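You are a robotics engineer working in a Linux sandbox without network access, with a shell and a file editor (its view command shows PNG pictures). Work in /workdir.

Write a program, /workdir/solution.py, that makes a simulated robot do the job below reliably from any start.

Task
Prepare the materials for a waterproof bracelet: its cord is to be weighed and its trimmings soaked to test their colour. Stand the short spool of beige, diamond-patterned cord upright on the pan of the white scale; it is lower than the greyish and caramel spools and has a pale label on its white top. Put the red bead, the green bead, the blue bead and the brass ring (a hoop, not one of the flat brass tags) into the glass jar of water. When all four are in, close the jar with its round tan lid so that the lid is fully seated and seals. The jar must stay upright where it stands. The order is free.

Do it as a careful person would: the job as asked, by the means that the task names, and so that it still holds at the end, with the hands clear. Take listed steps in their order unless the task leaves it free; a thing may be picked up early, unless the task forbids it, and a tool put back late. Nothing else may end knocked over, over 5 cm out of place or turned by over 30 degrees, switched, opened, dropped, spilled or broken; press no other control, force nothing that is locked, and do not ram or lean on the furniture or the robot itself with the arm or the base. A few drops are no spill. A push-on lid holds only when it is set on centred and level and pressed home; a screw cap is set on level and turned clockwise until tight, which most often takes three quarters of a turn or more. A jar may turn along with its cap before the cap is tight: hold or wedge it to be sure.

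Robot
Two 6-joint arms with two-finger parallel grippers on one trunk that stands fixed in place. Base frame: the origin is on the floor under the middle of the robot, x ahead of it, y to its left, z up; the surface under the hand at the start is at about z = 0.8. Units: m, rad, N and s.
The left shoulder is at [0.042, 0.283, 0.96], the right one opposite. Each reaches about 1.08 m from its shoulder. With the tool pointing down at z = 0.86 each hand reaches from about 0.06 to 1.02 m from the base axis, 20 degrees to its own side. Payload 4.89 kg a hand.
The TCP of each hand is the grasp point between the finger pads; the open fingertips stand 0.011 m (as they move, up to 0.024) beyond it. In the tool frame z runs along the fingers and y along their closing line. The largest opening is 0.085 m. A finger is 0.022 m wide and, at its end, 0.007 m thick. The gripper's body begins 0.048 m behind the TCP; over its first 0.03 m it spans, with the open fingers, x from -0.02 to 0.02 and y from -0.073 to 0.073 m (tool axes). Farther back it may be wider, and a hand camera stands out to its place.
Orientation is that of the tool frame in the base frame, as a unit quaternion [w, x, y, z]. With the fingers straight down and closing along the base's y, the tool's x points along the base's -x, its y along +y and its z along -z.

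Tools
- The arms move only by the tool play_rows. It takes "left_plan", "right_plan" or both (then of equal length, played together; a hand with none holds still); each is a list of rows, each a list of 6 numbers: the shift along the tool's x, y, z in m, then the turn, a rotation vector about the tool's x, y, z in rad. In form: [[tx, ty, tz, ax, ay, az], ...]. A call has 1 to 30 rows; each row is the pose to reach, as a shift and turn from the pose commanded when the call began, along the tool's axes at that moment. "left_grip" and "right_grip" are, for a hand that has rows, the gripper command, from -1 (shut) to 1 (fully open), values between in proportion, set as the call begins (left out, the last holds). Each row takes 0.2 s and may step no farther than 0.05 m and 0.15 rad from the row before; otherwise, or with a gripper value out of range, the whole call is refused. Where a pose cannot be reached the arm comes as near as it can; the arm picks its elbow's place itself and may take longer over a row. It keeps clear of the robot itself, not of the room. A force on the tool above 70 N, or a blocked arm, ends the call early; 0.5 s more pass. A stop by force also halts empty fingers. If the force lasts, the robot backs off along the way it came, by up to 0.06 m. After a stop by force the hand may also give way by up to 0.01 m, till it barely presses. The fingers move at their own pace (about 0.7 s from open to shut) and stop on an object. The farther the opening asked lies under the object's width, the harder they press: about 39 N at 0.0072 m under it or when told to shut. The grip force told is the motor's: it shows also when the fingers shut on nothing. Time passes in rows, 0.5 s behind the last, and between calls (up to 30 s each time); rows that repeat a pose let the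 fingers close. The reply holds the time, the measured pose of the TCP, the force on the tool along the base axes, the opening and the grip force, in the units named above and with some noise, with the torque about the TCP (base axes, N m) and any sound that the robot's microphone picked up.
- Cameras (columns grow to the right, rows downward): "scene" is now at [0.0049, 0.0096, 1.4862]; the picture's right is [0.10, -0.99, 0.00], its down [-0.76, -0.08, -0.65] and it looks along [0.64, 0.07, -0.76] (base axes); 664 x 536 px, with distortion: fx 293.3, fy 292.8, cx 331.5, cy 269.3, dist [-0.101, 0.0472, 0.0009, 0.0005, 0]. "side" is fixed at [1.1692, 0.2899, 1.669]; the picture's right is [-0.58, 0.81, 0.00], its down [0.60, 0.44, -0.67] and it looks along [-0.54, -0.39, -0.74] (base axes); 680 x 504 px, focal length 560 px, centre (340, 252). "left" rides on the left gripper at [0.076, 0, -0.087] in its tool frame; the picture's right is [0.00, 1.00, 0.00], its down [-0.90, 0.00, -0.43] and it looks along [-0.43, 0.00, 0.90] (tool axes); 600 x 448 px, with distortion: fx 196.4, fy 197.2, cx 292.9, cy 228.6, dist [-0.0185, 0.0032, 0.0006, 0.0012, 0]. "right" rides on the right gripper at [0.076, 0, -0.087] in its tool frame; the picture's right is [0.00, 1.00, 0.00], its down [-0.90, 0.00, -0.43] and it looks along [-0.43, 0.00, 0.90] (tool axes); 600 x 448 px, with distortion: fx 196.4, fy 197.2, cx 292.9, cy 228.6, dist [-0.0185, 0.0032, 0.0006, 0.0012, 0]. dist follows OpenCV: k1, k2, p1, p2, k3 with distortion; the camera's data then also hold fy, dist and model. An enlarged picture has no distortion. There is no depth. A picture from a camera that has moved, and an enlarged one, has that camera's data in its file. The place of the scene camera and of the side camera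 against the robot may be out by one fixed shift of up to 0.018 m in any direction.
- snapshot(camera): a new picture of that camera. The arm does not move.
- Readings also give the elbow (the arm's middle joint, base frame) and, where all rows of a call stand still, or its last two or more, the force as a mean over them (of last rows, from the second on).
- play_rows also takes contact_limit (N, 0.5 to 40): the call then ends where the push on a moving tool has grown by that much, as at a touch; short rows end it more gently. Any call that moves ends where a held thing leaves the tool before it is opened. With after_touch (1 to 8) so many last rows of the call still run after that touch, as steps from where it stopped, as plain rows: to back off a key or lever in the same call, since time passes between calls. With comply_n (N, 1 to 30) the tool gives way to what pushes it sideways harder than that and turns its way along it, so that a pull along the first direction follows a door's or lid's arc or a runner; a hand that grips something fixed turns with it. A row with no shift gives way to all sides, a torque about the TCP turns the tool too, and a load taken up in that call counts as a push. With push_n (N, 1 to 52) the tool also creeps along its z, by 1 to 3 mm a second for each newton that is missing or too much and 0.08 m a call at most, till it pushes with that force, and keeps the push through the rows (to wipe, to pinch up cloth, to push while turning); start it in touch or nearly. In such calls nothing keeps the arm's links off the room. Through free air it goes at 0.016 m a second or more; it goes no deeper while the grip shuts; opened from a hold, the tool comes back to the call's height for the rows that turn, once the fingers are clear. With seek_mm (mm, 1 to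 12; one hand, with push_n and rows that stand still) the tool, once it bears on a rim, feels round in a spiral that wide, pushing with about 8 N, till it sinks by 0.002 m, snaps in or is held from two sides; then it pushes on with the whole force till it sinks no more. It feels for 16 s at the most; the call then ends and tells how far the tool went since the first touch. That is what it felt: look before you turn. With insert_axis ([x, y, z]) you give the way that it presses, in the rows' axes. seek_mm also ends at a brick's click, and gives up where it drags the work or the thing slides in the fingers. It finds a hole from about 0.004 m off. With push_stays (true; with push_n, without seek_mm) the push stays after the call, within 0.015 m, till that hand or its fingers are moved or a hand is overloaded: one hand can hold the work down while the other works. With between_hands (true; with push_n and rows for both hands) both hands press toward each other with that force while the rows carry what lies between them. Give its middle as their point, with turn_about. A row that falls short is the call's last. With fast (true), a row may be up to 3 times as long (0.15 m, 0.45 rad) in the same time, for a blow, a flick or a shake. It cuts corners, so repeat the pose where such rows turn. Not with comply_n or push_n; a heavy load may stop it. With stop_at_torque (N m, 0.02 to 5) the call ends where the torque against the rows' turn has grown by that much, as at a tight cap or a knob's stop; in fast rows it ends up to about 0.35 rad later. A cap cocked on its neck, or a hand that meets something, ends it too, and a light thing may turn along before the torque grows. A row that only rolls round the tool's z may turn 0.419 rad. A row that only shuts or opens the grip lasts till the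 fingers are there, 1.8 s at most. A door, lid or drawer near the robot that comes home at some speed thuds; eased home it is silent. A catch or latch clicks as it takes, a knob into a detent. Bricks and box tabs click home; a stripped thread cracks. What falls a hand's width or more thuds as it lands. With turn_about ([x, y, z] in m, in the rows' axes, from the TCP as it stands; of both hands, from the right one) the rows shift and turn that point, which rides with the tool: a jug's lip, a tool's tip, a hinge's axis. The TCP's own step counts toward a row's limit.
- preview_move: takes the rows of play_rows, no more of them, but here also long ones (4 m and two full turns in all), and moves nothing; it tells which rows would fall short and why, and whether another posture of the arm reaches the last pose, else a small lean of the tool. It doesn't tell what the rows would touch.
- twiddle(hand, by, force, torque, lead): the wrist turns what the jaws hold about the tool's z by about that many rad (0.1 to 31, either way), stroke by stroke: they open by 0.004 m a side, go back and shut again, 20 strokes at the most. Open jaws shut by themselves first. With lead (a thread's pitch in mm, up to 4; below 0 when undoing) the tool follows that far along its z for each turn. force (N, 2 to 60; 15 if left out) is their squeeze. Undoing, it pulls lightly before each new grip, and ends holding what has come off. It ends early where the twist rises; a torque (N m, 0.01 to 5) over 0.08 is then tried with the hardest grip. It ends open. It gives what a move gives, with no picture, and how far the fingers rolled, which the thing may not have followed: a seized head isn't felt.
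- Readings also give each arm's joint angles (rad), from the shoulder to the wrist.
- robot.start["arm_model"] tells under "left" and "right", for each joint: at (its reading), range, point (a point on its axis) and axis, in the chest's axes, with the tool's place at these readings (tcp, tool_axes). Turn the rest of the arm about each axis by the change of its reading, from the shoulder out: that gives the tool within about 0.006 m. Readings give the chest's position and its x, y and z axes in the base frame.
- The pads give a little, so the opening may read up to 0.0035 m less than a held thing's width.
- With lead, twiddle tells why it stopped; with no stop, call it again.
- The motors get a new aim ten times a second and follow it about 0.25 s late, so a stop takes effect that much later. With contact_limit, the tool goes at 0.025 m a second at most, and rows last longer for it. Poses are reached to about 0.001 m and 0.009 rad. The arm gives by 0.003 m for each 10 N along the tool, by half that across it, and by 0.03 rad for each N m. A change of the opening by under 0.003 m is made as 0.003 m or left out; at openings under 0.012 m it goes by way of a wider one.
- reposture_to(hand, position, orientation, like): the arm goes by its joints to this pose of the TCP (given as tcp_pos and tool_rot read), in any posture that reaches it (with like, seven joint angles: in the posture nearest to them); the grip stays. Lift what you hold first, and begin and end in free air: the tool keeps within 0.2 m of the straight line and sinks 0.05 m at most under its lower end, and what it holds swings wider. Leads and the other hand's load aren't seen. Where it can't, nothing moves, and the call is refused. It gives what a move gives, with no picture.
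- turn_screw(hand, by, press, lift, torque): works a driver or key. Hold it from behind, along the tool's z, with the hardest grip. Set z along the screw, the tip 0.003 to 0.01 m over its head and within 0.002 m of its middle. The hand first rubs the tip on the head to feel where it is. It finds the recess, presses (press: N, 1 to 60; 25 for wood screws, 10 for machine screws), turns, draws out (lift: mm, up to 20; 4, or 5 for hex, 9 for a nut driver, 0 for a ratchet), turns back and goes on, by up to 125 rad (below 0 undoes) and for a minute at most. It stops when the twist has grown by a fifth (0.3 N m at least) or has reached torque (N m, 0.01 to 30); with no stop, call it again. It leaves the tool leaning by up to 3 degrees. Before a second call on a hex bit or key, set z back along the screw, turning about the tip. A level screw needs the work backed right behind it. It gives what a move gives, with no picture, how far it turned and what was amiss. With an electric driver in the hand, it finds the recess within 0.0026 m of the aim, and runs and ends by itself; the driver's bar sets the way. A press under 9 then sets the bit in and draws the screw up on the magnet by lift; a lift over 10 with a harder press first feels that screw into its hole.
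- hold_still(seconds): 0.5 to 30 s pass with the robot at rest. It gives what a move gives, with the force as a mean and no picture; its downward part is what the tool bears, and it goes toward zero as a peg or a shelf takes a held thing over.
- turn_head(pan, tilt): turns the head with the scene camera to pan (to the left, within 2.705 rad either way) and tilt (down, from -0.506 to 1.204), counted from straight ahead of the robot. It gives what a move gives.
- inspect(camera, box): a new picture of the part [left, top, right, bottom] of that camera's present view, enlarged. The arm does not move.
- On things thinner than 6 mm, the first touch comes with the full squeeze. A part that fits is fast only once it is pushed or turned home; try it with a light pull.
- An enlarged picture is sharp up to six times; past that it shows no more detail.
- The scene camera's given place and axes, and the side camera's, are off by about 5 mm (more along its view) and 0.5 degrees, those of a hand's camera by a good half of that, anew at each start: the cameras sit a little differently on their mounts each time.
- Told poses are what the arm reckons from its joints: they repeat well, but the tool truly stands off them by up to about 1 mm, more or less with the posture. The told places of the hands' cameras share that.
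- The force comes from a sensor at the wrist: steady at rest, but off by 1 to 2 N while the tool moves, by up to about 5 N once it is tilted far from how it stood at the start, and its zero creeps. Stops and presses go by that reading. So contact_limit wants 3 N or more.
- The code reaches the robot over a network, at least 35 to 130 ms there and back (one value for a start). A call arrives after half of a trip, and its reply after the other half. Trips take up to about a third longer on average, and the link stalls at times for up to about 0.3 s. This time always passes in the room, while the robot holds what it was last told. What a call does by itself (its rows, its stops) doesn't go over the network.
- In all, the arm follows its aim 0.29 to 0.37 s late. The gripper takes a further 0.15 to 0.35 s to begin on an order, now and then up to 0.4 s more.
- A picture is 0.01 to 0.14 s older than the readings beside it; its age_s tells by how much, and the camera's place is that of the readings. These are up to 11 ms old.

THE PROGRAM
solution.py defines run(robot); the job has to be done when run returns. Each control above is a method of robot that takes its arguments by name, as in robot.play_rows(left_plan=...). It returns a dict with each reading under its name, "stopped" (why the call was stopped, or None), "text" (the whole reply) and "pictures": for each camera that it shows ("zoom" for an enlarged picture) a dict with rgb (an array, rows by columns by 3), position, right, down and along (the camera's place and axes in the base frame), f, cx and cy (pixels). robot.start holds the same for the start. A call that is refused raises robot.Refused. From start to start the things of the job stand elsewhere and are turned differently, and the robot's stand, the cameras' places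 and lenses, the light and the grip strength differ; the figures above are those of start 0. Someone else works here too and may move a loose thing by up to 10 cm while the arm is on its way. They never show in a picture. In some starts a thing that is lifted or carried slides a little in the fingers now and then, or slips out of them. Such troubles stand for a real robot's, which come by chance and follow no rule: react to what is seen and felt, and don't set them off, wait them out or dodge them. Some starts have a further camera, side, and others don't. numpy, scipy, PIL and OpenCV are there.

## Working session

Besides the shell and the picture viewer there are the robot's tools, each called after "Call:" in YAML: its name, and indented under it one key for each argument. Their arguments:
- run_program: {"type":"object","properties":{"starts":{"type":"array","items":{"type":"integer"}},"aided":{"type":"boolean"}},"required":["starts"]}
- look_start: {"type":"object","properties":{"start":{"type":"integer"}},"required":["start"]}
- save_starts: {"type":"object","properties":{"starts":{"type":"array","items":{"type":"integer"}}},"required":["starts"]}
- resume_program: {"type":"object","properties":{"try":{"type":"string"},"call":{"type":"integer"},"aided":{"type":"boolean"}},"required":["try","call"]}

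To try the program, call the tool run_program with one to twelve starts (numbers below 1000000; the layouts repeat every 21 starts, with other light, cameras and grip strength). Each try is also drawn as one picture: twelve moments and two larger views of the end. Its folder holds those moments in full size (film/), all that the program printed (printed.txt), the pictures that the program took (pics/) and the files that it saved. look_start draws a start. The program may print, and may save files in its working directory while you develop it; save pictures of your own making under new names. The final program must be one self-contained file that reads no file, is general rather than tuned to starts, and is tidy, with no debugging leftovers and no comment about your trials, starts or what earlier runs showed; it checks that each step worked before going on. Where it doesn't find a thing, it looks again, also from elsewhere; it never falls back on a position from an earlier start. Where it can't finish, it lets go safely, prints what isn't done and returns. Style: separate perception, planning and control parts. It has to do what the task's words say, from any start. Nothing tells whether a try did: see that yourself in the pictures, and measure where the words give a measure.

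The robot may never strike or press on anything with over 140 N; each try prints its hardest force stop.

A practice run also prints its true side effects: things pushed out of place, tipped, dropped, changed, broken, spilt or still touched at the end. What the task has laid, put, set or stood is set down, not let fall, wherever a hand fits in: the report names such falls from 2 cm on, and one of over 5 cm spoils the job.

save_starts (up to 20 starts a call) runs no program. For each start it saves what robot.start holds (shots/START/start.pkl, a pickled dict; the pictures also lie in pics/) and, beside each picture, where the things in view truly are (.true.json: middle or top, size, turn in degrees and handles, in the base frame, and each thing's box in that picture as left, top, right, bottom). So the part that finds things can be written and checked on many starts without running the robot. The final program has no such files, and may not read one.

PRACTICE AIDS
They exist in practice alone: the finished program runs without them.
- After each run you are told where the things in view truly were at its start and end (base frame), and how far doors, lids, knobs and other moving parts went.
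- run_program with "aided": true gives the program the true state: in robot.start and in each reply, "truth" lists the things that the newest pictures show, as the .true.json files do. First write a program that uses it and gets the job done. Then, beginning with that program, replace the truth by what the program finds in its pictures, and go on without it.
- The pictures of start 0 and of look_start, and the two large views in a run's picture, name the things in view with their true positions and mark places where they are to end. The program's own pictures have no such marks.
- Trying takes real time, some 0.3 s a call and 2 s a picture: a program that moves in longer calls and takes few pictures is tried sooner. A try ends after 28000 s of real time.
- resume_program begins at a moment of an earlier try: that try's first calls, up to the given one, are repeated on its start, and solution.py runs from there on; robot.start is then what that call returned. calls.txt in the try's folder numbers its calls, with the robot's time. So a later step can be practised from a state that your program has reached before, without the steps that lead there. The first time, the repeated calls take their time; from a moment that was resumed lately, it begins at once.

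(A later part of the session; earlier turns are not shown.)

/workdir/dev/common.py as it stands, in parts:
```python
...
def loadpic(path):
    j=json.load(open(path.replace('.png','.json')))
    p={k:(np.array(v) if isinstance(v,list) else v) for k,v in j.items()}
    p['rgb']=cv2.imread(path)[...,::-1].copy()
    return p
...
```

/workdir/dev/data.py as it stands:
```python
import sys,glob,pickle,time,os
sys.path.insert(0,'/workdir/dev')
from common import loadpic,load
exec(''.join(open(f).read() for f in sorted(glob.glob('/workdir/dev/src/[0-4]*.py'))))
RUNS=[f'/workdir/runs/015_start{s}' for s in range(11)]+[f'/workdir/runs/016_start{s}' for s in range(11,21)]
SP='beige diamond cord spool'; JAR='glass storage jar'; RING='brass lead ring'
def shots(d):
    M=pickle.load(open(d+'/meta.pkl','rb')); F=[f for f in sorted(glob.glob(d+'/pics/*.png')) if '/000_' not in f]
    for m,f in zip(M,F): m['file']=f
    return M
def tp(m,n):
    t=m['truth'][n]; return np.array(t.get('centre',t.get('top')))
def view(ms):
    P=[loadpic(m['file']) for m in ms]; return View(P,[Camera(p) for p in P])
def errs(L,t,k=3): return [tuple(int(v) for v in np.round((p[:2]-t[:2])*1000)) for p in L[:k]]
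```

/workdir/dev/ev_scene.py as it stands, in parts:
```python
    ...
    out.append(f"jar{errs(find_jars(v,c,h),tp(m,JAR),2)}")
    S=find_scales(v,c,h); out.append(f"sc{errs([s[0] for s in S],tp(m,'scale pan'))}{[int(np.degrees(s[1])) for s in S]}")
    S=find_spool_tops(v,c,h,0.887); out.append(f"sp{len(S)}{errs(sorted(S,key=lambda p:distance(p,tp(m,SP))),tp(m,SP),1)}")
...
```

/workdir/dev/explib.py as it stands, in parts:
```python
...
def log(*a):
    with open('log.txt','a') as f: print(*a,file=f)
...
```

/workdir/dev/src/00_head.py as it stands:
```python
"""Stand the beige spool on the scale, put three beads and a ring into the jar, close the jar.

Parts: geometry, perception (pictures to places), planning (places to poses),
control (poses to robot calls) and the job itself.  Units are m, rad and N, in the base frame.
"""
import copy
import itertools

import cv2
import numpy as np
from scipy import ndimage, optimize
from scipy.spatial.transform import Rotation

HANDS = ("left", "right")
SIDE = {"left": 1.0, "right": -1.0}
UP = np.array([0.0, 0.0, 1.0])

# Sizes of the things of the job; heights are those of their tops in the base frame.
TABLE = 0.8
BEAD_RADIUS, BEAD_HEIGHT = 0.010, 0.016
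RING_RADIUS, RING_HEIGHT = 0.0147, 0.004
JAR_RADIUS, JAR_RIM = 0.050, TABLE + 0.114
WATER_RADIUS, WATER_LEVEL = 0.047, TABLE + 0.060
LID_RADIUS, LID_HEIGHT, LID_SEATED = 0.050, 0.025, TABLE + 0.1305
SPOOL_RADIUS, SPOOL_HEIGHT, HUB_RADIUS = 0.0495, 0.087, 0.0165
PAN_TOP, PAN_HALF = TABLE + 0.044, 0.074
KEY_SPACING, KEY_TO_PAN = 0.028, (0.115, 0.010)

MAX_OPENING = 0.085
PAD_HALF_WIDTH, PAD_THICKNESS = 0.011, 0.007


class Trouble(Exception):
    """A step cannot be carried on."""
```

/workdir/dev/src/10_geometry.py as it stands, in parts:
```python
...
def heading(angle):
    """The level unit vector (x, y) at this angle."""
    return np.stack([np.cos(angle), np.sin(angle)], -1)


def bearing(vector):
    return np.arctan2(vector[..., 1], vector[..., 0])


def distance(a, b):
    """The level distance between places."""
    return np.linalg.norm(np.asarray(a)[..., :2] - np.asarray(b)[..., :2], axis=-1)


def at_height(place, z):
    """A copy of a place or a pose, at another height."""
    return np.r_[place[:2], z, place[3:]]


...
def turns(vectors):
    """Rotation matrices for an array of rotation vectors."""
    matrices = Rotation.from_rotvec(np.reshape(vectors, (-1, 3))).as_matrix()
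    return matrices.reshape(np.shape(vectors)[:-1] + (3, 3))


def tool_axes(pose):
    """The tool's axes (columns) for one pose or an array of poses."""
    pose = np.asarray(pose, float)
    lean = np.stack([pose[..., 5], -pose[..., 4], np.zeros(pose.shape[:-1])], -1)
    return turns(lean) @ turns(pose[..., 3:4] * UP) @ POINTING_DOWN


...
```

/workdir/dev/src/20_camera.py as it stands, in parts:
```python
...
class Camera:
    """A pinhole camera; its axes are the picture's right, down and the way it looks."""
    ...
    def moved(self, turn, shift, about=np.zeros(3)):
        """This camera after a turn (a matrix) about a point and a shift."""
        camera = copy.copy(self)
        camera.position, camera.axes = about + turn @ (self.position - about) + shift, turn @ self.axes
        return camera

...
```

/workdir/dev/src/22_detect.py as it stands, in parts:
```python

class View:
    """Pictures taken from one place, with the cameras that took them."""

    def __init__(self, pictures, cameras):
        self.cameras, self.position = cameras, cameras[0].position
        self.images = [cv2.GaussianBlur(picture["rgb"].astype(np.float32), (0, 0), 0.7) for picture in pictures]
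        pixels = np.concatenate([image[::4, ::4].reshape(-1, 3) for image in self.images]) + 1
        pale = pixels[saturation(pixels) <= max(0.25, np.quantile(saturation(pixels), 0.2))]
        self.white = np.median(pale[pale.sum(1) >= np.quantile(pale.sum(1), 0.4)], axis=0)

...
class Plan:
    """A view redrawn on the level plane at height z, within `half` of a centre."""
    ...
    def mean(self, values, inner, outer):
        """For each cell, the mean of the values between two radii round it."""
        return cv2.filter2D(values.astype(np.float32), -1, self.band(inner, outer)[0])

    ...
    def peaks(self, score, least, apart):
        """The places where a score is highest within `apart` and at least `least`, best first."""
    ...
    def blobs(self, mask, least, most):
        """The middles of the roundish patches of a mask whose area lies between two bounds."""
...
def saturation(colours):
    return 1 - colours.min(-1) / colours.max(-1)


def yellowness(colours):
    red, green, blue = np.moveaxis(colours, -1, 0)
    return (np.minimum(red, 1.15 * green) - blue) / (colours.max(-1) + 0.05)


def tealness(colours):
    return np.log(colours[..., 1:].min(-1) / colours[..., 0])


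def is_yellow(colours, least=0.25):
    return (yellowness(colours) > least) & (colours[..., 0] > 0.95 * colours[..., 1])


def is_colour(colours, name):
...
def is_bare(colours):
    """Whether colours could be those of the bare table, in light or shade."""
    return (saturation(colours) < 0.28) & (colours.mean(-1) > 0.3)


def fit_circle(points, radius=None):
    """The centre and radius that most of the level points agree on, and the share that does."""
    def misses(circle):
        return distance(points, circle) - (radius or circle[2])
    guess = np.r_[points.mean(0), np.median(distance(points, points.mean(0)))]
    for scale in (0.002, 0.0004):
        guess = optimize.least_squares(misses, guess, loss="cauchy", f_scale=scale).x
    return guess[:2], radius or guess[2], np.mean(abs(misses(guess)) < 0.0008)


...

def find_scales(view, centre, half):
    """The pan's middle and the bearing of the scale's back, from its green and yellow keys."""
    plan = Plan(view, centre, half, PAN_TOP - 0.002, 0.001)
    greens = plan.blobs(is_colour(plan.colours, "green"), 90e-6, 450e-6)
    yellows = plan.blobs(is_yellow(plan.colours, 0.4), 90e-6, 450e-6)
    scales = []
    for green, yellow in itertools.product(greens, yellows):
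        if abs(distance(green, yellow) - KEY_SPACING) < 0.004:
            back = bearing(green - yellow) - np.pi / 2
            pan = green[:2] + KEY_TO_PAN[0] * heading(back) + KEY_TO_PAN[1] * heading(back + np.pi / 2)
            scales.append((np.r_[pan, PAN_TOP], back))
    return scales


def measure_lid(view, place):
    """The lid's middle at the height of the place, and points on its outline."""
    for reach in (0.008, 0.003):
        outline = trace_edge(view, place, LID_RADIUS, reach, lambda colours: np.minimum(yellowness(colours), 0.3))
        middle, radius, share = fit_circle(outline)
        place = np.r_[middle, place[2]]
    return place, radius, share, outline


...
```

```bash
cd /workdir/dev && python3 - <<'E'
s=open('src/22_detect.py').read()
s=s[:s.index('def fit_circle')]+'''def round_edge(view, place, radius, reach, shade):
    """Fits a circle to where `shade` falls most steeply outward, within `reach` of a guess.

    Returns its middle, its radius, the share of the edge that agrees with it, and that edge.
    """
    for window in (reach, reach / 2.5):
        radii = np.arange(radius - window, radius + window, 0.0001)
        angles, colours = view.around(place, radii)
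        fall = -ndimage.gaussian_filter1d(shade(colours), 3, axis=1, order=1, mode="nearest")
        edge = place[:2] + heading(angles) * radii[fall.argmax(1), None]
        circle = np.r_[place[:2], radius]
        for scale in (0.002, 0.0004):
            circle = optimize.least_squares(lambda c: distance(edge, c) - c[2], circle, loss="cauchy", f_scale=scale).x
        place, radius = np.r_[circle[:2], place[2]], circle[2]
    agree = abs(distance(edge, place) - radius) < 0.0008
    return Circle(place, radius, agree.mean(), np.c_[edge, np.full(len(edge), place[2])])


def find_beads(view, centre, half, colour, z=TABLE + BEAD_HEIGHT / 2):
    """The places of beads of one colour that have bare table round them, the freest first."""
    plan = Plan(view, centre, half, z, 0.001 if np.max(half) > 0.1 else 0.0004)
    found = []
    for place in plan.blobs(is_colour(plan.colours, colour), 130e-6, 650e-6):
        bare = is_bare(view.around(place, np.arange(0.018, 0.06, 0.004))[1])
        if bare[:, :3].mean() > 0.5:
            found.append((bare.mean(), place))
    return [place for _, place in sorted(found, key=lambda item: -item[0])]


def find_rings(view, centre, half, z=TABLE + RING_HEIGHT / 2):
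    """The places of brass hoops; a flat tag has no hole and does not count."""
    plan = Plan(view, centre, half, z, 0.001 if np.max(half) > 0.1 else 0.0004)
    brass = np.clip(yellowness(plan.colours) / 0.4, 0, 1)
    inner = RING_RADIUS - RING_HEIGHT
    beside = np.maximum(plan.mean(brass, 0, inner - 0.004), plan.mean(brass, RING_RADIUS + 0.003, RING_RADIUS + 0.008))
    places = plan.peaks(plan.mean(brass, inner, RING_RADIUS) - beside, 0.3, 0.02)
    hoop = np.linspace(inner, RING_RADIUS, 5)
    return [place for place in places if is_yellow(view.around(place, hoop)[1], 0.2).any(1).mean() > 0.8]


def find_lids(view, centre, half, z=LID_EDGE):
    """The outlines of round tan discs of the lid's size."""
    plan = Plan(view, centre, half, z, 0.002)
    tan = is_yellow(plan.colours) & (plan.colours.max(-1) > 0.45)
    score = plan.mean(tan, 0, LID_RADIUS) - plan.mean(tan, LID_RADIUS + 0.002, LID_RADIUS + 0.02)
    return [round_edge(view, place, LID_RADIUS, 0.008, lambda colours: np.minimum(yellowness(colours), 0.3))
            for place in plan.peaks(score, 0.7, 0.05)]


def find_jars(view, centre, half):
    """The water's edge in jars, the best first; the surface is a faintly teal disc with a dark border."""
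    plan = Plan(view, centre, half, WATER_LEVEL, 0.002)
    bare, light = is_bare(plan.colours), plan.colours.max(-1)

    def tint(inner, outer):
        return plan.mean(tealness(plan.colours) * bare, inner, outer) / (plan.mean(bare, inner, outer) + 0.01)
    teal = np.clip((tint(0, WATER_RADIUS) - tint(JAR_RADIUS + 0.002, JAR_RADIUS + 0.015)) / 0.06, 0, 1)
    hub = plan.mean(light < 0.45 * plan.mean(light, 0, WATER_RADIUS), 0, HUB_RADIUS) > 0.12
    clear = (plan.mean(bare, 0, WATER_RADIUS) > 0.7) & ~hub
    edges = [round_edge(view, place, WATER_RADIUS, 0.005, lambda colours: -np.log(colours[..., 0]))
             for place in plan.peaks(plan.circles(WATER_RADIUS) * teal * clear, 0.2, 0.06)[:8]]
    edges = [edge for edge in edges if abs(edge.radius - WATER_RADIUS) < 0.003 and edge.share > 0.5]
    return sorted(edges, key=lambda edge: -edge.share)


def find_spool_tops(view, centre, half, z):
    """The outlines of white discs with a dark hub."""
    plan = Plan(view, centre, half, z, 0.002)
    light = np.log(plan.colours.mean(-1) + 0.05)
    flange = HUB_RADIUS + 0.008, SPOOL_RADIUS - 0.008
    white = plan.mean(is_bare(plan.colours), *flange) > 0.9
    hub = plan.mean(light, *flange) - plan.mean(light, 0, HUB_RADIUS - 0.004) > 0.35
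    circles = np.max([plan.circles(SPOOL_RADIUS + more) for more in (-0.003, 0, 0.003)], axis=0)

    def whiteness(colours):
        return np.minimum(colours.min(-1) / np.median(colours[:, 0].min(-1)), 1.1)
    return [round_edge(view, place, SPOOL_RADIUS, 0.007, whiteness)
            for place in plan.peaks(circles * (white & hub), 0.3, 0.06)]


def label_share(view, place):
    """How much of a spool's dark hub is covered by a pale label."""
    light = view.around(place, [HUB_RADIUS - 0.002, HUB_RADIUS + 0.02])[1].mean(-1)
    return np.mean(light[:, 0] > 0.6 * np.median(light[:, 1]))


def beige_share(view, place):
    """How much of the side of a spool that faces the camera is beige."""
    around = place[:2] + 0.036 * heading(bearing(view.position - place) + np.linspace(-1, 1, 21))
    points = [[[x, y, z] for x, y in around] for z in place[2] - np.linspace(0.03, 0.07, 9)]
    colours = view.colours(np.array(points))
    red, green, blue = np.moveaxis(colours, -1, 0)
    return np.mean((red > green) & (green - blue > 0.4 * (red - green)) & (abs(saturation(colours) - 0.42) < 0.22))


def notch_bearing(view, place):
    """The bearing of one of the six notches round a spool's bore."""
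    angles, colours = view.around(place, np.arange(0.0085, 0.0115, 0.0005), 180)
    light = colours.mean((1, 2))
    dips = ndimage.grey_closing(light, 24, mode="wrap") - light
    return np.angle(np.sum(dips * np.exp(6j * angles))) / 6


'''+s[s.index('def find_scales'):s.index('\ndef measure_lid')]+'''
def fit_mount(sightings):
    """How a hand camera truly sits, from its sightings (pose, eye, outline) of the resting lid.

    Returns the shift and the turn to add to the told camera, in the tool frame, and the misfit.
    """
    def misses(guess):
        found = [guess[:3] * 0.07, guess[3:6] * 0.05]
        for pose, eye, outline in sightings:
            axes = tool_axes(pose)
            rays, true_eye = (outline - eye) @ turns(axes @ guess[3:6]).T, eye + axes @ guess[:3]
            hits = true_eye + rays * (LID_EDGE - true_eye[2]) / rays[:, 2:]
            found.append((distance(hits, guess[6:]) - LID_RADIUS) / 3)
        return np.concatenate(found)
    guess = np.r_[np.zeros(6), sightings[0][2].mean(0)[:2]]
    fit = optimize.least_squares(misses, guess, loss="soft_l1", f_scale=0.0003, x_scale=0.001)
    return fit.x[:3], fit.x[3:6], 3 * np.sqrt(np.mean(fit.fun[6:] ** 2))


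def fit_station(eye, seen, known):
    """The shift and the turn to add to a standing camera so that places it saw fall on the known ones."""
    def misses(guess):
        rays, true_eye = (seen - eye) @ turns(guess[3:]).T, eye + guess[:3]
        hits = true_eye + rays * (known[:, 2:] - true_eye[2]) / rays[:, 2:]
        return np.r_[(hits - known)[:, :2].ravel(), guess[:3] * 0.15, guess[3:] * 0.2]
    fit = optimize.least_squares(misses, np.zeros(6), loss="soft_l1", f_scale=0.003, x_scale=0.01)
    return fit.x[:3], fit.x[3:]

'''
s=s.replace("\nclass View:",'\nCircle = collections.namedtuple("Circle", "middle radius share edge")\n\n\nclass View:',1)
open('src/22_detect.py','w').write(s)
h=open('src/00_head.py').read()
h=h.replace("import copy","import collections\nimport copy").replace("WATER_RADIUS, WATER_LEVEL = 0.047,","WATER_RADIUS, WATER_LEVEL = 0.0473,")
h=h.replace("LID_RADIUS, LID_HEIGHT, LID_SEATED = 0.050, 0.025, TABLE + 0.1305","LID_RADIUS, LID_EDGE, LID_TOP = 0.0504, TABLE + 0.022, TABLE + 0.025\nLID_RISE = 0.1055  # from lying on the table to being seated on the jar")
h=h.replace("SPOOL_RADIUS, SPOOL_HEIGHT, HUB_RADIUS = 0.0495, 0.087, 0.0165","SPOOL_RADIUS, FLANGE_HEIGHT = 0.049, 0.085\nHUB_RADIUS, HUB_HEIGHT = 0.0165, 0.087")
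open('src/00_head.py','w').write(h)
E
cat >> data.py <<'E'
def cview(m,X):
    sh,tu=X[m['cam']][:2]; p=loadpic(m['file']); c=Camera(p); A=tool_axes(m['pose'])
    return View([p],[c.moved(turns(A@tu),A@sh,c.position)])
def mounts(M):
    X={}
    for h in HANDS:
        obs=[]
        for m in M:
            if m['label']=='calib' and m['cam']==h:
                v=view([m]); c=find_lids(v,tp(m,'lid'),0.1)[0]; o=c.edge
                obs.append((m['pose'],v.position,o[((o-c.middle)*(v.position-o))[:,:2].sum(1)<-0.0002]))
        X[h]=fit_mount(obs)
    return X
E
cat > /tmp/v.py <<'E'
import sys; sys.path.insert(0,'/workdir/dev')
from data import *
mm=lambda p,t:tuple(np.round((p-t)[:2]*1e3,1).tolist())
EB=[];ER=[];ES=[]
for d in RUNS:
    M=shots(d); X=mounts(M); s=d.split('start')[1]+' '
    m=M[4]; v=view(M[1:5]); c,h=np.array([0.7,0]),(0.45,0.6)
    J=find_jars(v,c,h); s+='jar'+str([(errs([j.middle],tp(m,JAR))[0],round(float(j.share),2)) for j in J[:2]])
    S=find_spool_tops(v,c,h,0.885); S.sort(key=lambda c:distance(c.middle,tp(m,SP)))
    F=[(label_share(v,c.middle),beige_share(v,c.middle)) for c in S]
    s+=f" sp lab={F[0][0]:.2f} be={F[0][1]:.2f} others: labelled be={max([b for l,b in F[1:] if l>0.2],default=0):.2f} maxlab(be>.3)={max([l for l,b in F[1:] if b>0.3],default=0):.2f}"
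    for col in('red','green','blue'):
        B=find_beads(v,c,h,col); k=[i for i,p in enumerate(B) if distance(p,tp(m,col+' bead'))<0.04]; s+=f' {col[0]}{k}/{len(B)}'
    m=[m for m in M if m['label']=='spool'][0]; v=cview(m,X); p=find_spool_tops(v,tp(m,SP),0.1,0.885)[0].middle
    nb=np.degrees(notch_bearing(v,at_height(p,0.887))); s+=f" notch={(nb-m['truth'][SP]['yaw']+30)%60-30:.0f} lab={label_share(v,p):.2f}"
    m=[m for m in M if m['label']=='scale'][0]; v=cview(m,X); S=find_scales(v,m['centre'],0.15); ES.append([*mm(S[0][0],tp(m,'scale pan')),np.degrees(S[0][1])])
    for m in M:
        if 'bead' in m['label']:
            B=find_beads(cview(m,X),tp(m,m['label']),0.05,m['label'].split()[0]); EB.append(mm(B[0],tp(m,m['label'])))
        if m['label']==RING: ER.append(mm(find_rings(cview(m,X),tp(m,RING),0.05)[0],tp(m,RING)))
    print(s.replace(', ',','))
for n,e in(('bead',EB),('ring',ER),('scale',ES)): print(n,np.mean(e,0).round(1),np.std(e,0).round(1),np.abs(e).max(0).round(1))
E
python3 /tmp/v.py
```

```text
0 jar[((22,-6),0.93),((79,418),0.57)] sp lab=0.53 be=1.00 others: labelled be=0.00 maxlab(be>.3)=0.00 r[0]/1 g[0]/2 b[0]/1 notch=0 lab=0.52
1 jar[((28,1),0.88),((-138,432),0.52)] sp lab=0.68 be=1.00 others: labelled be=0.00 maxlab(be>.3)=0.00 r[0]/1 g[0]/2 b[0]/2 notch=3 lab=0.56
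2 jar[((8,-1),0.83),((328,69),0.58)] sp lab=0.98 be=1.00 others: labelled be=0.05 maxlab(be>.3)=0.00 r[0]/1 g[0]/2 b[0]/1 notch=3 lab=0.55
3 jar[((7,-4),0.92)] sp lab=0.65 be=0.97 others: labelled be=0.01 maxlab(be>.3)=0.00 r[0]/1 g[0]/2 b[0]/2 notch=3 lab=0.57
4 jar[((14,4),0.88),((188,3),0.61)] sp lab=0.66 be=1.00 others: labelled be=0.00 maxlab(be>.3)=0.00 r[0]/1 g[0]/2 b[0]/1 notch=2 lab=0.57
5 jar[((6,-6),0.88)] sp lab=0.55 be=1.00 others: labelled be=0.00 maxlab(be>.3)=0.00 r[0]/1 g[0]/2 b[0]/1 notch=1 lab=0.53
6 jar[((24,-3),0.83)] sp lab=0.70 be=0.99 others: labelled be=0.00 maxlab(be>.3)=0.00 r[0]/2 g[0]/2 b[0]/1 notch=4 lab=0.56
7 jar[((19,-5),0.94),((138,13),0.62)] sp lab=0.53 be=1.00 others: labelled be=0.00 maxlab(be>.3)=0.00 r[0]/1 g[0]/2 b[0]/1 notch=-2 lab=0.50
8 jar[((20,-1),0.87),((98,-179),0.63)] sp lab=0.64 be=1.00 others: labelled be=0.00 maxlab(be>.3)=0.00 r[0]/1 g[0]/2 b[0]/3 notch=5 lab=0.56
9 jar[((18,0),0.96)] sp lab=0.63 be=1.00 others: labelled be=0.00 maxlab(be>.3)=0.00 r[0]/2 g[0]/2 b[0]/1 notch=3 lab=0.55
10 jar[((14,9),0.78),((349,-243),0.51)] sp lab=0.47 be=1.00 others: labelled be=0.00 maxlab(be>.3)=0.00 r[0]/1 g[0]/2 b[0]/2 notch=3 lab=0.58
11 jar[((-2,2),0.97)] sp lab=0.65 be=0.99 others: labelled be=0.00 maxlab(be>.3)=0.00 r[0]/2 g[1]/2 b[0]/2 notch=3 lab=0.55
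12 jar[((28,-5),0.66)] sp lab=0.68 be=1.00 others: labelled be=0.00 maxlab(be>.3)=0.00 r[0]/1 g[0]/2 b[0]/1 notch=4 lab=0.56
13 jar[((19,-6),0.94),((103,-310),0.52)] sp lab=0.64 be=1.00 others: labelled be=0.00 maxlab(be>.3)=0.00 r[0]/2 g[0]/2 b[0]/1 notch=3 lab=0.56
14 jar[((7,13),0.92)] sp lab=0.53 be=0.99 others: labelled be=0.04 maxlab(be>.3)=0.00 r[2]/3 g[0]/2 b[0]/2 notch=1 lab=0.55
15 jar[((26,9),0.93),((256,-70),0.57)] sp lab=0.51 be=1.00 others: labelled be=0.79 maxlab(be>.3)=0.41 r[0]/1 g[0]/2 b[0]/1 notch=0 lab=0.52
16 jar[((32,-2),0.72)] sp lab=0.71 be=1.00 others: labelled be=0.12 maxlab(be>.3)=0.00 r[0]/1 g[0]/2 b[1]/3 notch=-1 lab=0.57
17 jar[((29,4),0.91)] sp lab=0.62 be=1.00 others: labelled be=0.01 maxlab(be>.3)=0.00 r[0]/1 g[0]/2 b[0]/1 notch=-1 lab=0.51
18 jar[((3,1),0.74)] sp lab=0.53 be=1.00 others: labelled be=0.01 maxlab(be>.3)=0.00 r[0]/1 g[0]/2 b[0]/1 notch=-1 lab=0.50
19 jar[((9,-2),0.88)] sp lab=0.66 be=1.00 others: labelled be=0.70 maxlab(be>.3)=0.51 r[0]/1 g[0]/2 b[0]/2 notch=3 lab=0.56
20 jar[((40,-6),0.95),((236,-86),0.53)] sp lab=0.77 be=1.00 others: labelled be=0.00 maxlab(be>.3)=0.00 r[0]/1 g[0]/2 b[0]/1 notch=3 lab=0.57
bead [ 0.3 -0.1] [0.7 0.5] [1.7 1.3]
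ring [-0.6 -0.4] [0.8 0.7] [2.  1.6]
scale [ 1.2 -0.8 -0.3] [1.1 1.  0.3] [3.  2.8 1. ]
```

```bash
cd /workdir; ls; ls dev dev/src; cat dev/build.py; cat dev/src/00_head.py dev/src/10_geometry.py dev/src/20_camera.py
```

```text
dev
pics
runs
shots
solution.py
start0
dev:
a.png
build.py
collect.py
common.py
data.py
ev_scene.py
exp1.py
exp2.py
explib.py
hand.py
kin.py
lib0.py
list.txt
m_scene.png
m_side.png
mm.py
mont.py
search.py
src

dev/src:
00_head.py
10_geometry.py
20_camera.py
22_detect.py
30_planning.py
40_control.py
import sys,glob
parts=sys.argv[1:]
open('/workdir/solution.py','w').write(''.join(open(f'/workdir/dev/src/{p}' if '/' not in p else p).read() for p in parts))
"""Stand the beige spool on the scale, put three beads and a ring into the jar, close the jar.

Parts: geometry, perception (pictures to places), planning (places to poses),
control (poses to robot calls) and the job itself.  Units are m, rad and N, in the base frame.
"""
import collections
import copy
import itertools

import cv2
import numpy as np
from scipy import ndimage, optimize
from scipy.spatial.transform import Rotation

HANDS = ("left", "right")
SIDE = {"left": 1.0, "right": -1.0}
UP = np.array([0.0, 0.0, 1.0])

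# Sizes of the things of the job; heights are those of their tops in the base frame.
TABLE = 0.8
BEAD_RADIUS, BEAD_HEIGHT = 0.010, 0.016
RING_RADIUS, RING_HEIGHT = 0.0147, 0.004
JAR_RADIUS, JAR_RIM = 0.050, TABLE + 0.114
WATER_RADIUS, WATER_LEVEL = 0.0473, TABLE + 0.060
LID_RADIUS, LID_EDGE, LID_TOP = 0.0504, TABLE + 0.022, TABLE + 0.025
LID_RISE = 0.1055  # from lying on the table to being seated on the jar
SPOOL_RADIUS, FLANGE_HEIGHT = 0.049, 0.085
HUB_RADIUS, HUB_HEIGHT = 0.0165, 0.087
PAN_TOP, PAN_HALF = TABLE + 0.044, 0.074
KEY_SPACING, KEY_TO_PAN = 0.028, (0.115, 0.010)

MAX_OPENING = 0.085
PAD_HALF_WIDTH, PAD_THICKNESS = 0.011, 0.007


class Trouble(Exception):
    """A step cannot be carried on."""


# ------------------------------------------------------------------------------------------------
# Geometry
#
# A pose is [x, y, z, roll, lean_x, lean_y]: the tool points down with its camera toward the robot,
# is rolled about the vertical and is then leaned, so that the fingers point toward `lean` by the
# length of that vector.
# ------------------------------------------------------------------------------------------------

POINTING_DOWN = np.diag([-1.0, 1.0, -1.0])


def heading(angle):
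    """The level unit vector (x, y) at this angle."""
    return np.stack([np.cos(angle), np.sin(angle)], -1)


def bearing(vector):
    return np.arctan2(vector[..., 1], vector[..., 0])


def distance(a, b):
    """The level distance between places."""
    return np.linalg.norm(np.asarray(a)[..., :2] - np.asarray(b)[..., :2], axis=-1)


def at_height(place, z):
    """A copy of a place or a pose, at another height."""
    return np.r_[place[:2], z, place[3:]]


def shifted(pose, shift):
    pose = np.array(pose, float)
    pose[..., :3] += shift
    return pose


def turns(vectors):
    """Rotation matrices for an array of rotation vectors."""
    matrices = Rotation.from_rotvec(np.reshape(vectors, (-1, 3))).as_matrix()
    return matrices.reshape(np.shape(vectors)[:-1] + (3, 3))


def tool_axes(pose):
    """The tool's axes (columns) for one pose or an array of poses."""
    pose = np.asarray(pose, float)
    lean = np.stack([pose[..., 5], -pose[..., 4], np.zeros(pose.shape[:-1])], -1)
    return turns(lean) @ turns(pose[..., 3:4] * UP) @ POINTING_DOWN


def pose_from_axes(position, axes):
    fingers = axes[:, 2]
    lean = heading(bearing(fingers)) * np.arccos(np.clip(-fingers[2], -1, 1))
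    upright = turns([-lean[1], lean[0], 0.0]) @ axes
    return np.r_[position, bearing(-upright[:, 0]), lean]


def pose_with(point, place, roll, tilt=0.0):
    """The pose that brings a point of the tool to a place.

    The tool is tilted about its closing line; a positive tilt raises the camera.
    """
    pose = np.r_[0.0, 0.0, 0.0, roll, -tilt * heading(roll)]
    return shifted(pose, np.asarray(place) - tool_axes(pose) @ point)


def place_of(point, pose):
    """Where a point of the tool is at a pose."""
    return pose[:3] + tool_axes(pose) @ point


def finger_reach(opening):
    """How far the fingertips stand beyond the TCP; the fingers swing on parallel links."""
    return np.sqrt(0.0575 ** 2 - (opening / 2 - 0.0055) ** 2) - 0.033


# ------------------------------------------------------------------------------------------------
# Perception
#
# Pictures are redrawn as plans: views from straight above onto a level plane, at true scale, with
# colours as shares of the table's own.  Things are found in the plan at the height of their tops.
# ------------------------------------------------------------------------------------------------

class Camera:
    """A pinhole camera; its axes are the picture's right, down and the way it looks."""

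    def __init__(self, picture):
        self.position = np.array(picture["position"], float)
        self.axes = np.array([picture[name] for name in ("right", "down", "along")], float).T
        self.focal = np.array([picture["f"], picture.get("fy", picture["f"])], float)
        self.middle = np.array([picture["cx"], picture["cy"]], float)
        self.radial = picture["dist"][:2] if picture.get("dist") is not None else (0.0, 0.0)
        self.size = np.array(picture["rgb"].shape[1::-1])

    def moved(self, turn, shift, about=np.zeros(3)):
        """This camera after a turn (a matrix) about a point and a shift."""
        camera = copy.copy(self)
        camera.position, camera.axes = about + turn @ (self.position - about) + shift, turn @ self.axes
        return camera

    def pixels(self, points):
        seen = (np.asarray(points) - self.position) @ self.axes
        flat = seen[..., :2] / np.maximum(seen[..., 2:], 1e-3)
        square = np.minimum((flat ** 2).sum(-1, keepdims=True), 3.0)
        return self.middle + self.focal * flat * (1 + self.radial[0] * square + self.radial[1] * square ** 2)

    def box_around(self, centre, half):
        """The part of the picture that shows a level square, or None if it is out of view."""
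        corners = self.pixels(centre + half * np.array([[1, 1, 0], [1, -1, 0], [-1, 1, 0], [-1, -1, 0]]))
        low, high = np.clip(corners.min(0), 0, self.size), np.clip(corners.max(0), 0, self.size)
        return [int(v) for v in (*low, *high)] if (high - low).min() > 20 else None
```

```bash
cd /workdir; cat dev/src/22_detect.py
```

```text
Circle = collections.namedtuple("Circle", "middle radius share edge")


class View:
    """Pictures taken from one place, with the cameras that took them."""

    def __init__(self, pictures, cameras):
        self.cameras, self.position = cameras, cameras[0].position
        self.images = [cv2.GaussianBlur(picture["rgb"].astype(np.float32), (0, 0), 0.7) for picture in pictures]
        pixels = np.concatenate([image[::4, ::4].reshape(-1, 3) for image in self.images]) + 1
        pale = pixels[saturation(pixels) <= max(0.25, np.quantile(saturation(pixels), 0.2))]
        self.white = np.median(pale[pale.sum(1) >= np.quantile(pale.sum(1), 0.4)], axis=0)

    def colours(self, points):
        """The colours at a 2-D array of points; black where no picture shows them."""
        colours = np.zeros(points.shape, np.float32)
        margin = np.zeros(points.shape[:2])
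        for image, camera in zip(self.images, self.cameras):
            pixels = camera.pixels(points)
            inside = np.minimum(pixels, camera.size - 1 - pixels).min(-1)
            taken = cv2.remap(image, (pixels - 0.5).astype(np.float32), None, cv2.INTER_LINEAR,
                              borderMode=cv2.BORDER_REPLICATE)
            colours[inside > margin] = taken[inside > margin]
            margin = np.maximum(margin, inside)
        return (colours + 1) / self.white

    def around(self, centre, radii, count=120):
        """The angles of so many spokes round a centre, and the colours [spoke, radius] on them."""
        angles = np.linspace(0, 2 * np.pi, count, endpoint=False)
        level = centre[:2] + heading(angles)[:, None] * np.asarray(radii)[:, None]
        return angles, self.colours(np.dstack([level, np.full(level.shape[:2], centre[2])]))

    def slide(self, place, z):
        """The point at height z that this view shows at the same spot as the place."""
        return self.position + (place - self.position) * (z - self.position[2]) / (place[2] - self.position[2])


class Plan:
    """A view redrawn on the level plane at height z, within `half` of a centre."""

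    def __init__(self, view, centre, half, z, cell):
        half = np.broadcast_to(half, 2)
        xs, ys = (np.arange(centre[i] - half[i], centre[i] + half[i], cell) for i in (0, 1))
        self.points = np.dstack([*np.meshgrid(xs, ys, indexing="ij"), np.full((len(xs), len(ys)), z)])
        self.colours, self.cell = view.colours(self.points), cell

    def band(self, inner, outer):
        """A kernel that averages between two radii, and the bearing of each of its cells."""
        steps = np.arange(-np.ceil(outer / self.cell), np.ceil(outer / self.cell) + 1) * self.cell
        x, y = np.meshgrid(steps, steps, indexing="ij")
        kernel = (np.hypot(x, y) >= inner) & (np.hypot(x, y) <= outer)
        return kernel / kernel.sum(), np.arctan2(y, x)

    def mean(self, values, inner, outer):
        """For each cell, the mean of the values between two radii round it."""
        return cv2.filter2D(values.astype(np.float32), -1, self.band(inner, outer)[0])

    def circles(self, radius):
        """For each cell, how much of a circle round it runs along edges (1 is all of it)."""
        shade = cv2.GaussianBlur(np.log(self.colours.mean(-1) + 0.05), (0, 0), 0.8)
        slope = np.gradient(shade, axis=0) + 1j * np.gradient(shade, axis=1)
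        grain = slope ** 2 / (abs(slope) ** 2 + 0.012 ** 2)
        kernel, angle = self.band(radius - 1.5 * self.cell, radius + 1.5 * self.cell)
        return (cv2.filter2D(grain.real.astype(np.float32), -1, kernel * np.cos(2 * angle))
                + cv2.filter2D(grain.imag.astype(np.float32), -1, kernel * np.sin(2 * angle)))

    def peaks(self, score, least, apart):
        """The places where a score is highest within `apart` and at least `least`, best first."""
        top = (score == ndimage.maximum_filter(score, int(2 * apart / self.cell))) & (score >= least)
        places = []
        for place in self.points[top][np.argsort(-score[top])]:
            if all(distance(place, other) > apart for other in places):
                places.append(place)
        return places

    def blobs(self, mask, least, most):
        """The middles of the roundish patches of a mask whose area lies between two bounds."""
        mask = cv2.morphologyEx(mask.astype(np.uint8), cv2.MORPH_OPEN, np.ones((3, 3), np.uint8))
        places = []
        for outline in cv2.findContours(mask, cv2.RETR_EXTERNAL, cv2.CHAIN_APPROX_NONE)[0]:
            moments = cv2.moments(cv2.convexHull(outline))
            filled = moments["m00"] / (np.pi * cv2.minEnclosingCircle(outline)[1] ** 2)
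            if least < moments["m00"] * self.cell ** 2 < most and filled > 0.45:
                cells = np.array([moments["m01"], moments["m10"], 0.0]) / moments["m00"]
                places.append(self.points[0, 0] + cells * self.cell)
        return places


def saturation(colours):
    return 1 - colours.min(-1) / colours.max(-1)


def yellowness(colours):
    red, green, blue = np.moveaxis(colours, -1, 0)
    return (np.minimum(red, 1.15 * green) - blue) / (colours.max(-1) + 0.05)


def tealness(colours):
    return np.log(colours[..., 1:].min(-1) / colours[..., 0])


def is_yellow(colours, least=0.25):
    return (yellowness(colours) > least) & (colours[..., 0] > 0.95 * colours[..., 1])


def is_colour(colours, name):
    red, green, blue = np.moveaxis(colours + 0.02, -1, 0)
    if name == "red":
        return (red > 1.8 * green) & (red > 1.8 * blue) & (green - blue < 0.12 * red)
    if name == "green":
        return (green > 1.4 * red) & (green > 1.2 * blue)
    return (blue > 1.7 * red) & (blue > 1.4 * green)


def is_bare(colours):
    """Whether colours could be those of the bare table, in light or shade."""
    return (saturation(colours) < 0.28) & (colours.mean(-1) > 0.3)


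def round_edge(view, place, radius, reach, shade):
    """Fits a circle to where `shade` falls most steeply outward, within `reach` of a guess.

    Returns its middle, its radius, the share of the edge that agrees with it, and that edge.
    """
    for window in (reach, reach / 2.5):
        radii = np.arange(radius - window, radius + window, 0.0001)
        angles, colours = view.around(place, radii)
        fall = -ndimage.gaussian_filter1d(shade(colours), 3, axis=1, order=1, mode="nearest")
        edge = place[:2] + heading(angles) * radii[fall.argmax(1), None]
        circle = np.r_[place[:2], radius]
        for scale in (0.002, 0.0004):
            circle = optimize.least_squares(lambda c: distance(edge, c) - c[2], circle, loss="cauchy", f_scale=scale).x
        place, radius = np.r_[circle[:2], place[2]], circle[2]
    agree = abs(distance(edge, place) - radius) < 0.0008
    return Circle(place, radius, agree.mean(), np.c_[edge, np.full(len(edge), place[2])])


def find_beads(view, centre, half, colour, z=TABLE + BEAD_HEIGHT / 2):
    """The places of beads of one colour that have bare table round them, the freest first."""
    plan = Plan(view, centre, half, z, 0.001 if np.max(half) > 0.1 else 0.0004)
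    found = []
    for place in plan.blobs(is_colour(plan.colours, colour), 130e-6, 650e-6):
        bare = is_bare(view.around(place, np.arange(0.018, 0.06, 0.004))[1])
        if bare[:, :3].mean() > 0.5:
            found.append((bare.mean(), place))
    return [place for _, place in sorted(found, key=lambda item: -item[0])]


def find_rings(view, centre, half, z=TABLE + RING_HEIGHT / 2):
    """The places of brass hoops; a flat tag has no hole and does not count."""
    plan = Plan(view, centre, half, z, 0.001 if np.max(half) > 0.1 else 0.0004)
    brass = np.clip(yellowness(plan.colours) / 0.4, 0, 1)
    inner = RING_RADIUS - RING_HEIGHT
    beside = np.maximum(plan.mean(brass, 0, inner - 0.004), plan.mean(brass, RING_RADIUS + 0.003, RING_RADIUS + 0.008))
    places = plan.peaks(plan.mean(brass, inner, RING_RADIUS) - beside, 0.3, 0.02)
    hoop = np.linspace(inner, RING_RADIUS, 5)
    return [place for place in places if is_yellow(view.around(place, hoop)[1], 0.2).any(1).mean() > 0.8]


def find_lids(view, centre, half, z=LID_EDGE):
    """The outlines of round tan discs of the lid's size."""
    plan = Plan(view, centre, half, z, 0.002)
    tan = is_yellow(plan.colours) & (plan.colours.max(-1) > 0.45)
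    score = plan.mean(tan, 0, LID_RADIUS) - plan.mean(tan, LID_RADIUS + 0.002, LID_RADIUS + 0.02)
    return [round_edge(view, place, LID_RADIUS, 0.008, lambda colours: np.minimum(yellowness(colours), 0.3))
            for place in plan.peaks(score, 0.7, 0.05)]


def find_jars(view, centre, half):
    """The water's edge in jars, the best first; the surface is a faintly teal disc with a dark border."""
    plan = Plan(view, centre, half, WATER_LEVEL, 0.002)
    bare, light = is_bare(plan.colours), plan.colours.max(-1)

    def tint(inner, outer):
        return plan.mean(tealness(plan.colours) * bare, inner, outer) / (plan.mean(bare, inner, outer) + 0.01)
    teal = np.clip((tint(0, WATER_RADIUS) - tint(JAR_RADIUS + 0.002, JAR_RADIUS + 0.015)) / 0.06, 0, 1)
    hub = plan.mean(light < 0.45 * plan.mean(light, 0, WATER_RADIUS), 0, HUB_RADIUS) > 0.12
    clear = (plan.mean(bare, 0, WATER_RADIUS) > 0.7) & ~hub
    edges = [round_edge(view, place, WATER_RADIUS, 0.005, lambda colours: -np.log(colours[..., 0]))
             for place in plan.peaks(plan.circles(WATER_RADIUS) * teal * clear, 0.2, 0.06)[:8]]
    edges = [edge for edge in edges if abs(edge.radius - WATER_RADIUS) < 0.003 and edge.share > 0.5]
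    return sorted(edges, key=lambda edge: -edge.share)


def find_spool_tops(view, centre, half, z):
    """The outlines of white discs with a dark hub."""
    plan = Plan(view, centre, half, z, 0.002)
    light = np.log(plan.colours.mean(-1) + 0.05)
    flange = HUB_RADIUS + 0.008, SPOOL_RADIUS - 0.008
    white = plan.mean(is_bare(plan.colours), *flange) > 0.9
    hub = plan.mean(light, *flange) - plan.mean(light, 0, HUB_RADIUS - 0.004) > 0.35
    circles = np.max([plan.circles(SPOOL_RADIUS + more) for more in (-0.003, 0, 0.003)], axis=0)

    def whiteness(colours):
        return np.minimum(colours.min(-1) / np.median(colours[:, 0].min(-1)), 1.1)
    return [round_edge(view, place, SPOOL_RADIUS, 0.007, whiteness)
            for place in plan.peaks(circles * (white & hub), 0.3, 0.06)]


def label_share(view, place):
    """How much of a spool's dark hub is covered by a pale label."""
    light = view.around(place, [HUB_RADIUS - 0.002, HUB_RADIUS + 0.02])[1].mean(-1)
    return np.mean(light[:, 0] > 0.6 * np.median(light[:, 1]))


def beige_share(view, place):
    """How much of the side of a spool that faces the camera is beige."""
    around = place[:2] + 0.036 * heading(bearing(view.position - place) + np.linspace(-1, 1, 21))
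    points = [[[x, y, z] for x, y in around] for z in place[2] - np.linspace(0.03, 0.07, 9)]
    colours = view.colours(np.array(points))
    red, green, blue = np.moveaxis(colours, -1, 0)
    return np.mean((red > green) & (green - blue > 0.4 * (red - green)) & (abs(saturation(colours) - 0.42) < 0.22))


def notch_bearing(view, place):
    """The bearing of one of the six notches round a spool's bore."""
    angles, colours = view.around(place, np.arange(0.0085, 0.0115, 0.0005), 180)
    light = colours.mean((1, 2))
    dips = ndimage.grey_closing(light, 24, mode="wrap") - light
    return np.angle(np.sum(dips * np.exp(6j * angles))) / 6


def find_scales(view, centre, half):
    """The pan's middle and the bearing of the scale's back, from its green and yellow keys."""
    plan = Plan(view, centre, half, PAN_TOP - 0.002, 0.001)
    greens = plan.blobs(is_colour(plan.colours, "green"), 90e-6, 450e-6)
    yellows = plan.blobs(is_yellow(plan.colours, 0.4), 90e-6, 450e-6)
    scales = []
    for green, yellow in itertools.product(greens, yellows):
        if abs(distance(green, yellow) - KEY_SPACING) < 0.004:
            back = bearing(green - yellow) - np.pi / 2
            pan = green[:2] + KEY_TO_PAN[0] * heading(back) + KEY_TO_PAN[1] * heading(back + np.pi / 2)
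            scales.append((np.r_[pan, PAN_TOP], back))
    return scales


def fit_mount(sightings):
    """How a hand camera truly sits, from its sightings (pose, eye, outline) of the resting lid.

    Returns the shift and the turn to add to the told camera, in the tool frame, and the misfit.
    """
    def misses(guess):
        found = [guess[:3] * 0.07, guess[3:6] * 0.05]
        for pose, eye, outline in sightings:
            axes = tool_axes(pose)
            rays, true_eye = (outline - eye) @ turns(axes @ guess[3:6]).T, eye + axes @ guess[:3]
            hits = true_eye + rays * (LID_EDGE - true_eye[2]) / rays[:, 2:]
            found.append((distance(hits, guess[6:]) - LID_RADIUS) / 3)
        return np.concatenate(found)
    guess = np.r_[np.zeros(6), sightings[0][2].mean(0)[:2]]
    fit = optimize.least_squares(misses, guess, loss="soft_l1", f_scale=0.0003, x_scale=0.001)
    return fit.x[:3], fit.x[3:6], 3 * np.sqrt(np.mean(fit.fun[6:] ** 2))


def fit_station(eye, seen, known):
    """The shift and the turn to add to a standing camera so that places it saw fall on the known ones."""
    def misses(guess):
        rays, true_eye = (seen - eye) @ turns(guess[3:]).T, eye + guess[:3]
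        hits = true_eye + rays * (known[:, 2:] - true_eye[2]) / rays[:, 2:]
        return np.r_[(hits - known)[:, :2].ravel(), guess[:3] * 0.15, guess[3:] * 0.2]
    fit = optimize.least_squares(misses, np.zeros(6), loss="soft_l1", f_scale=0.003, x_scale=0.01)
    return fit.x[:3], fit.x[3:]
```

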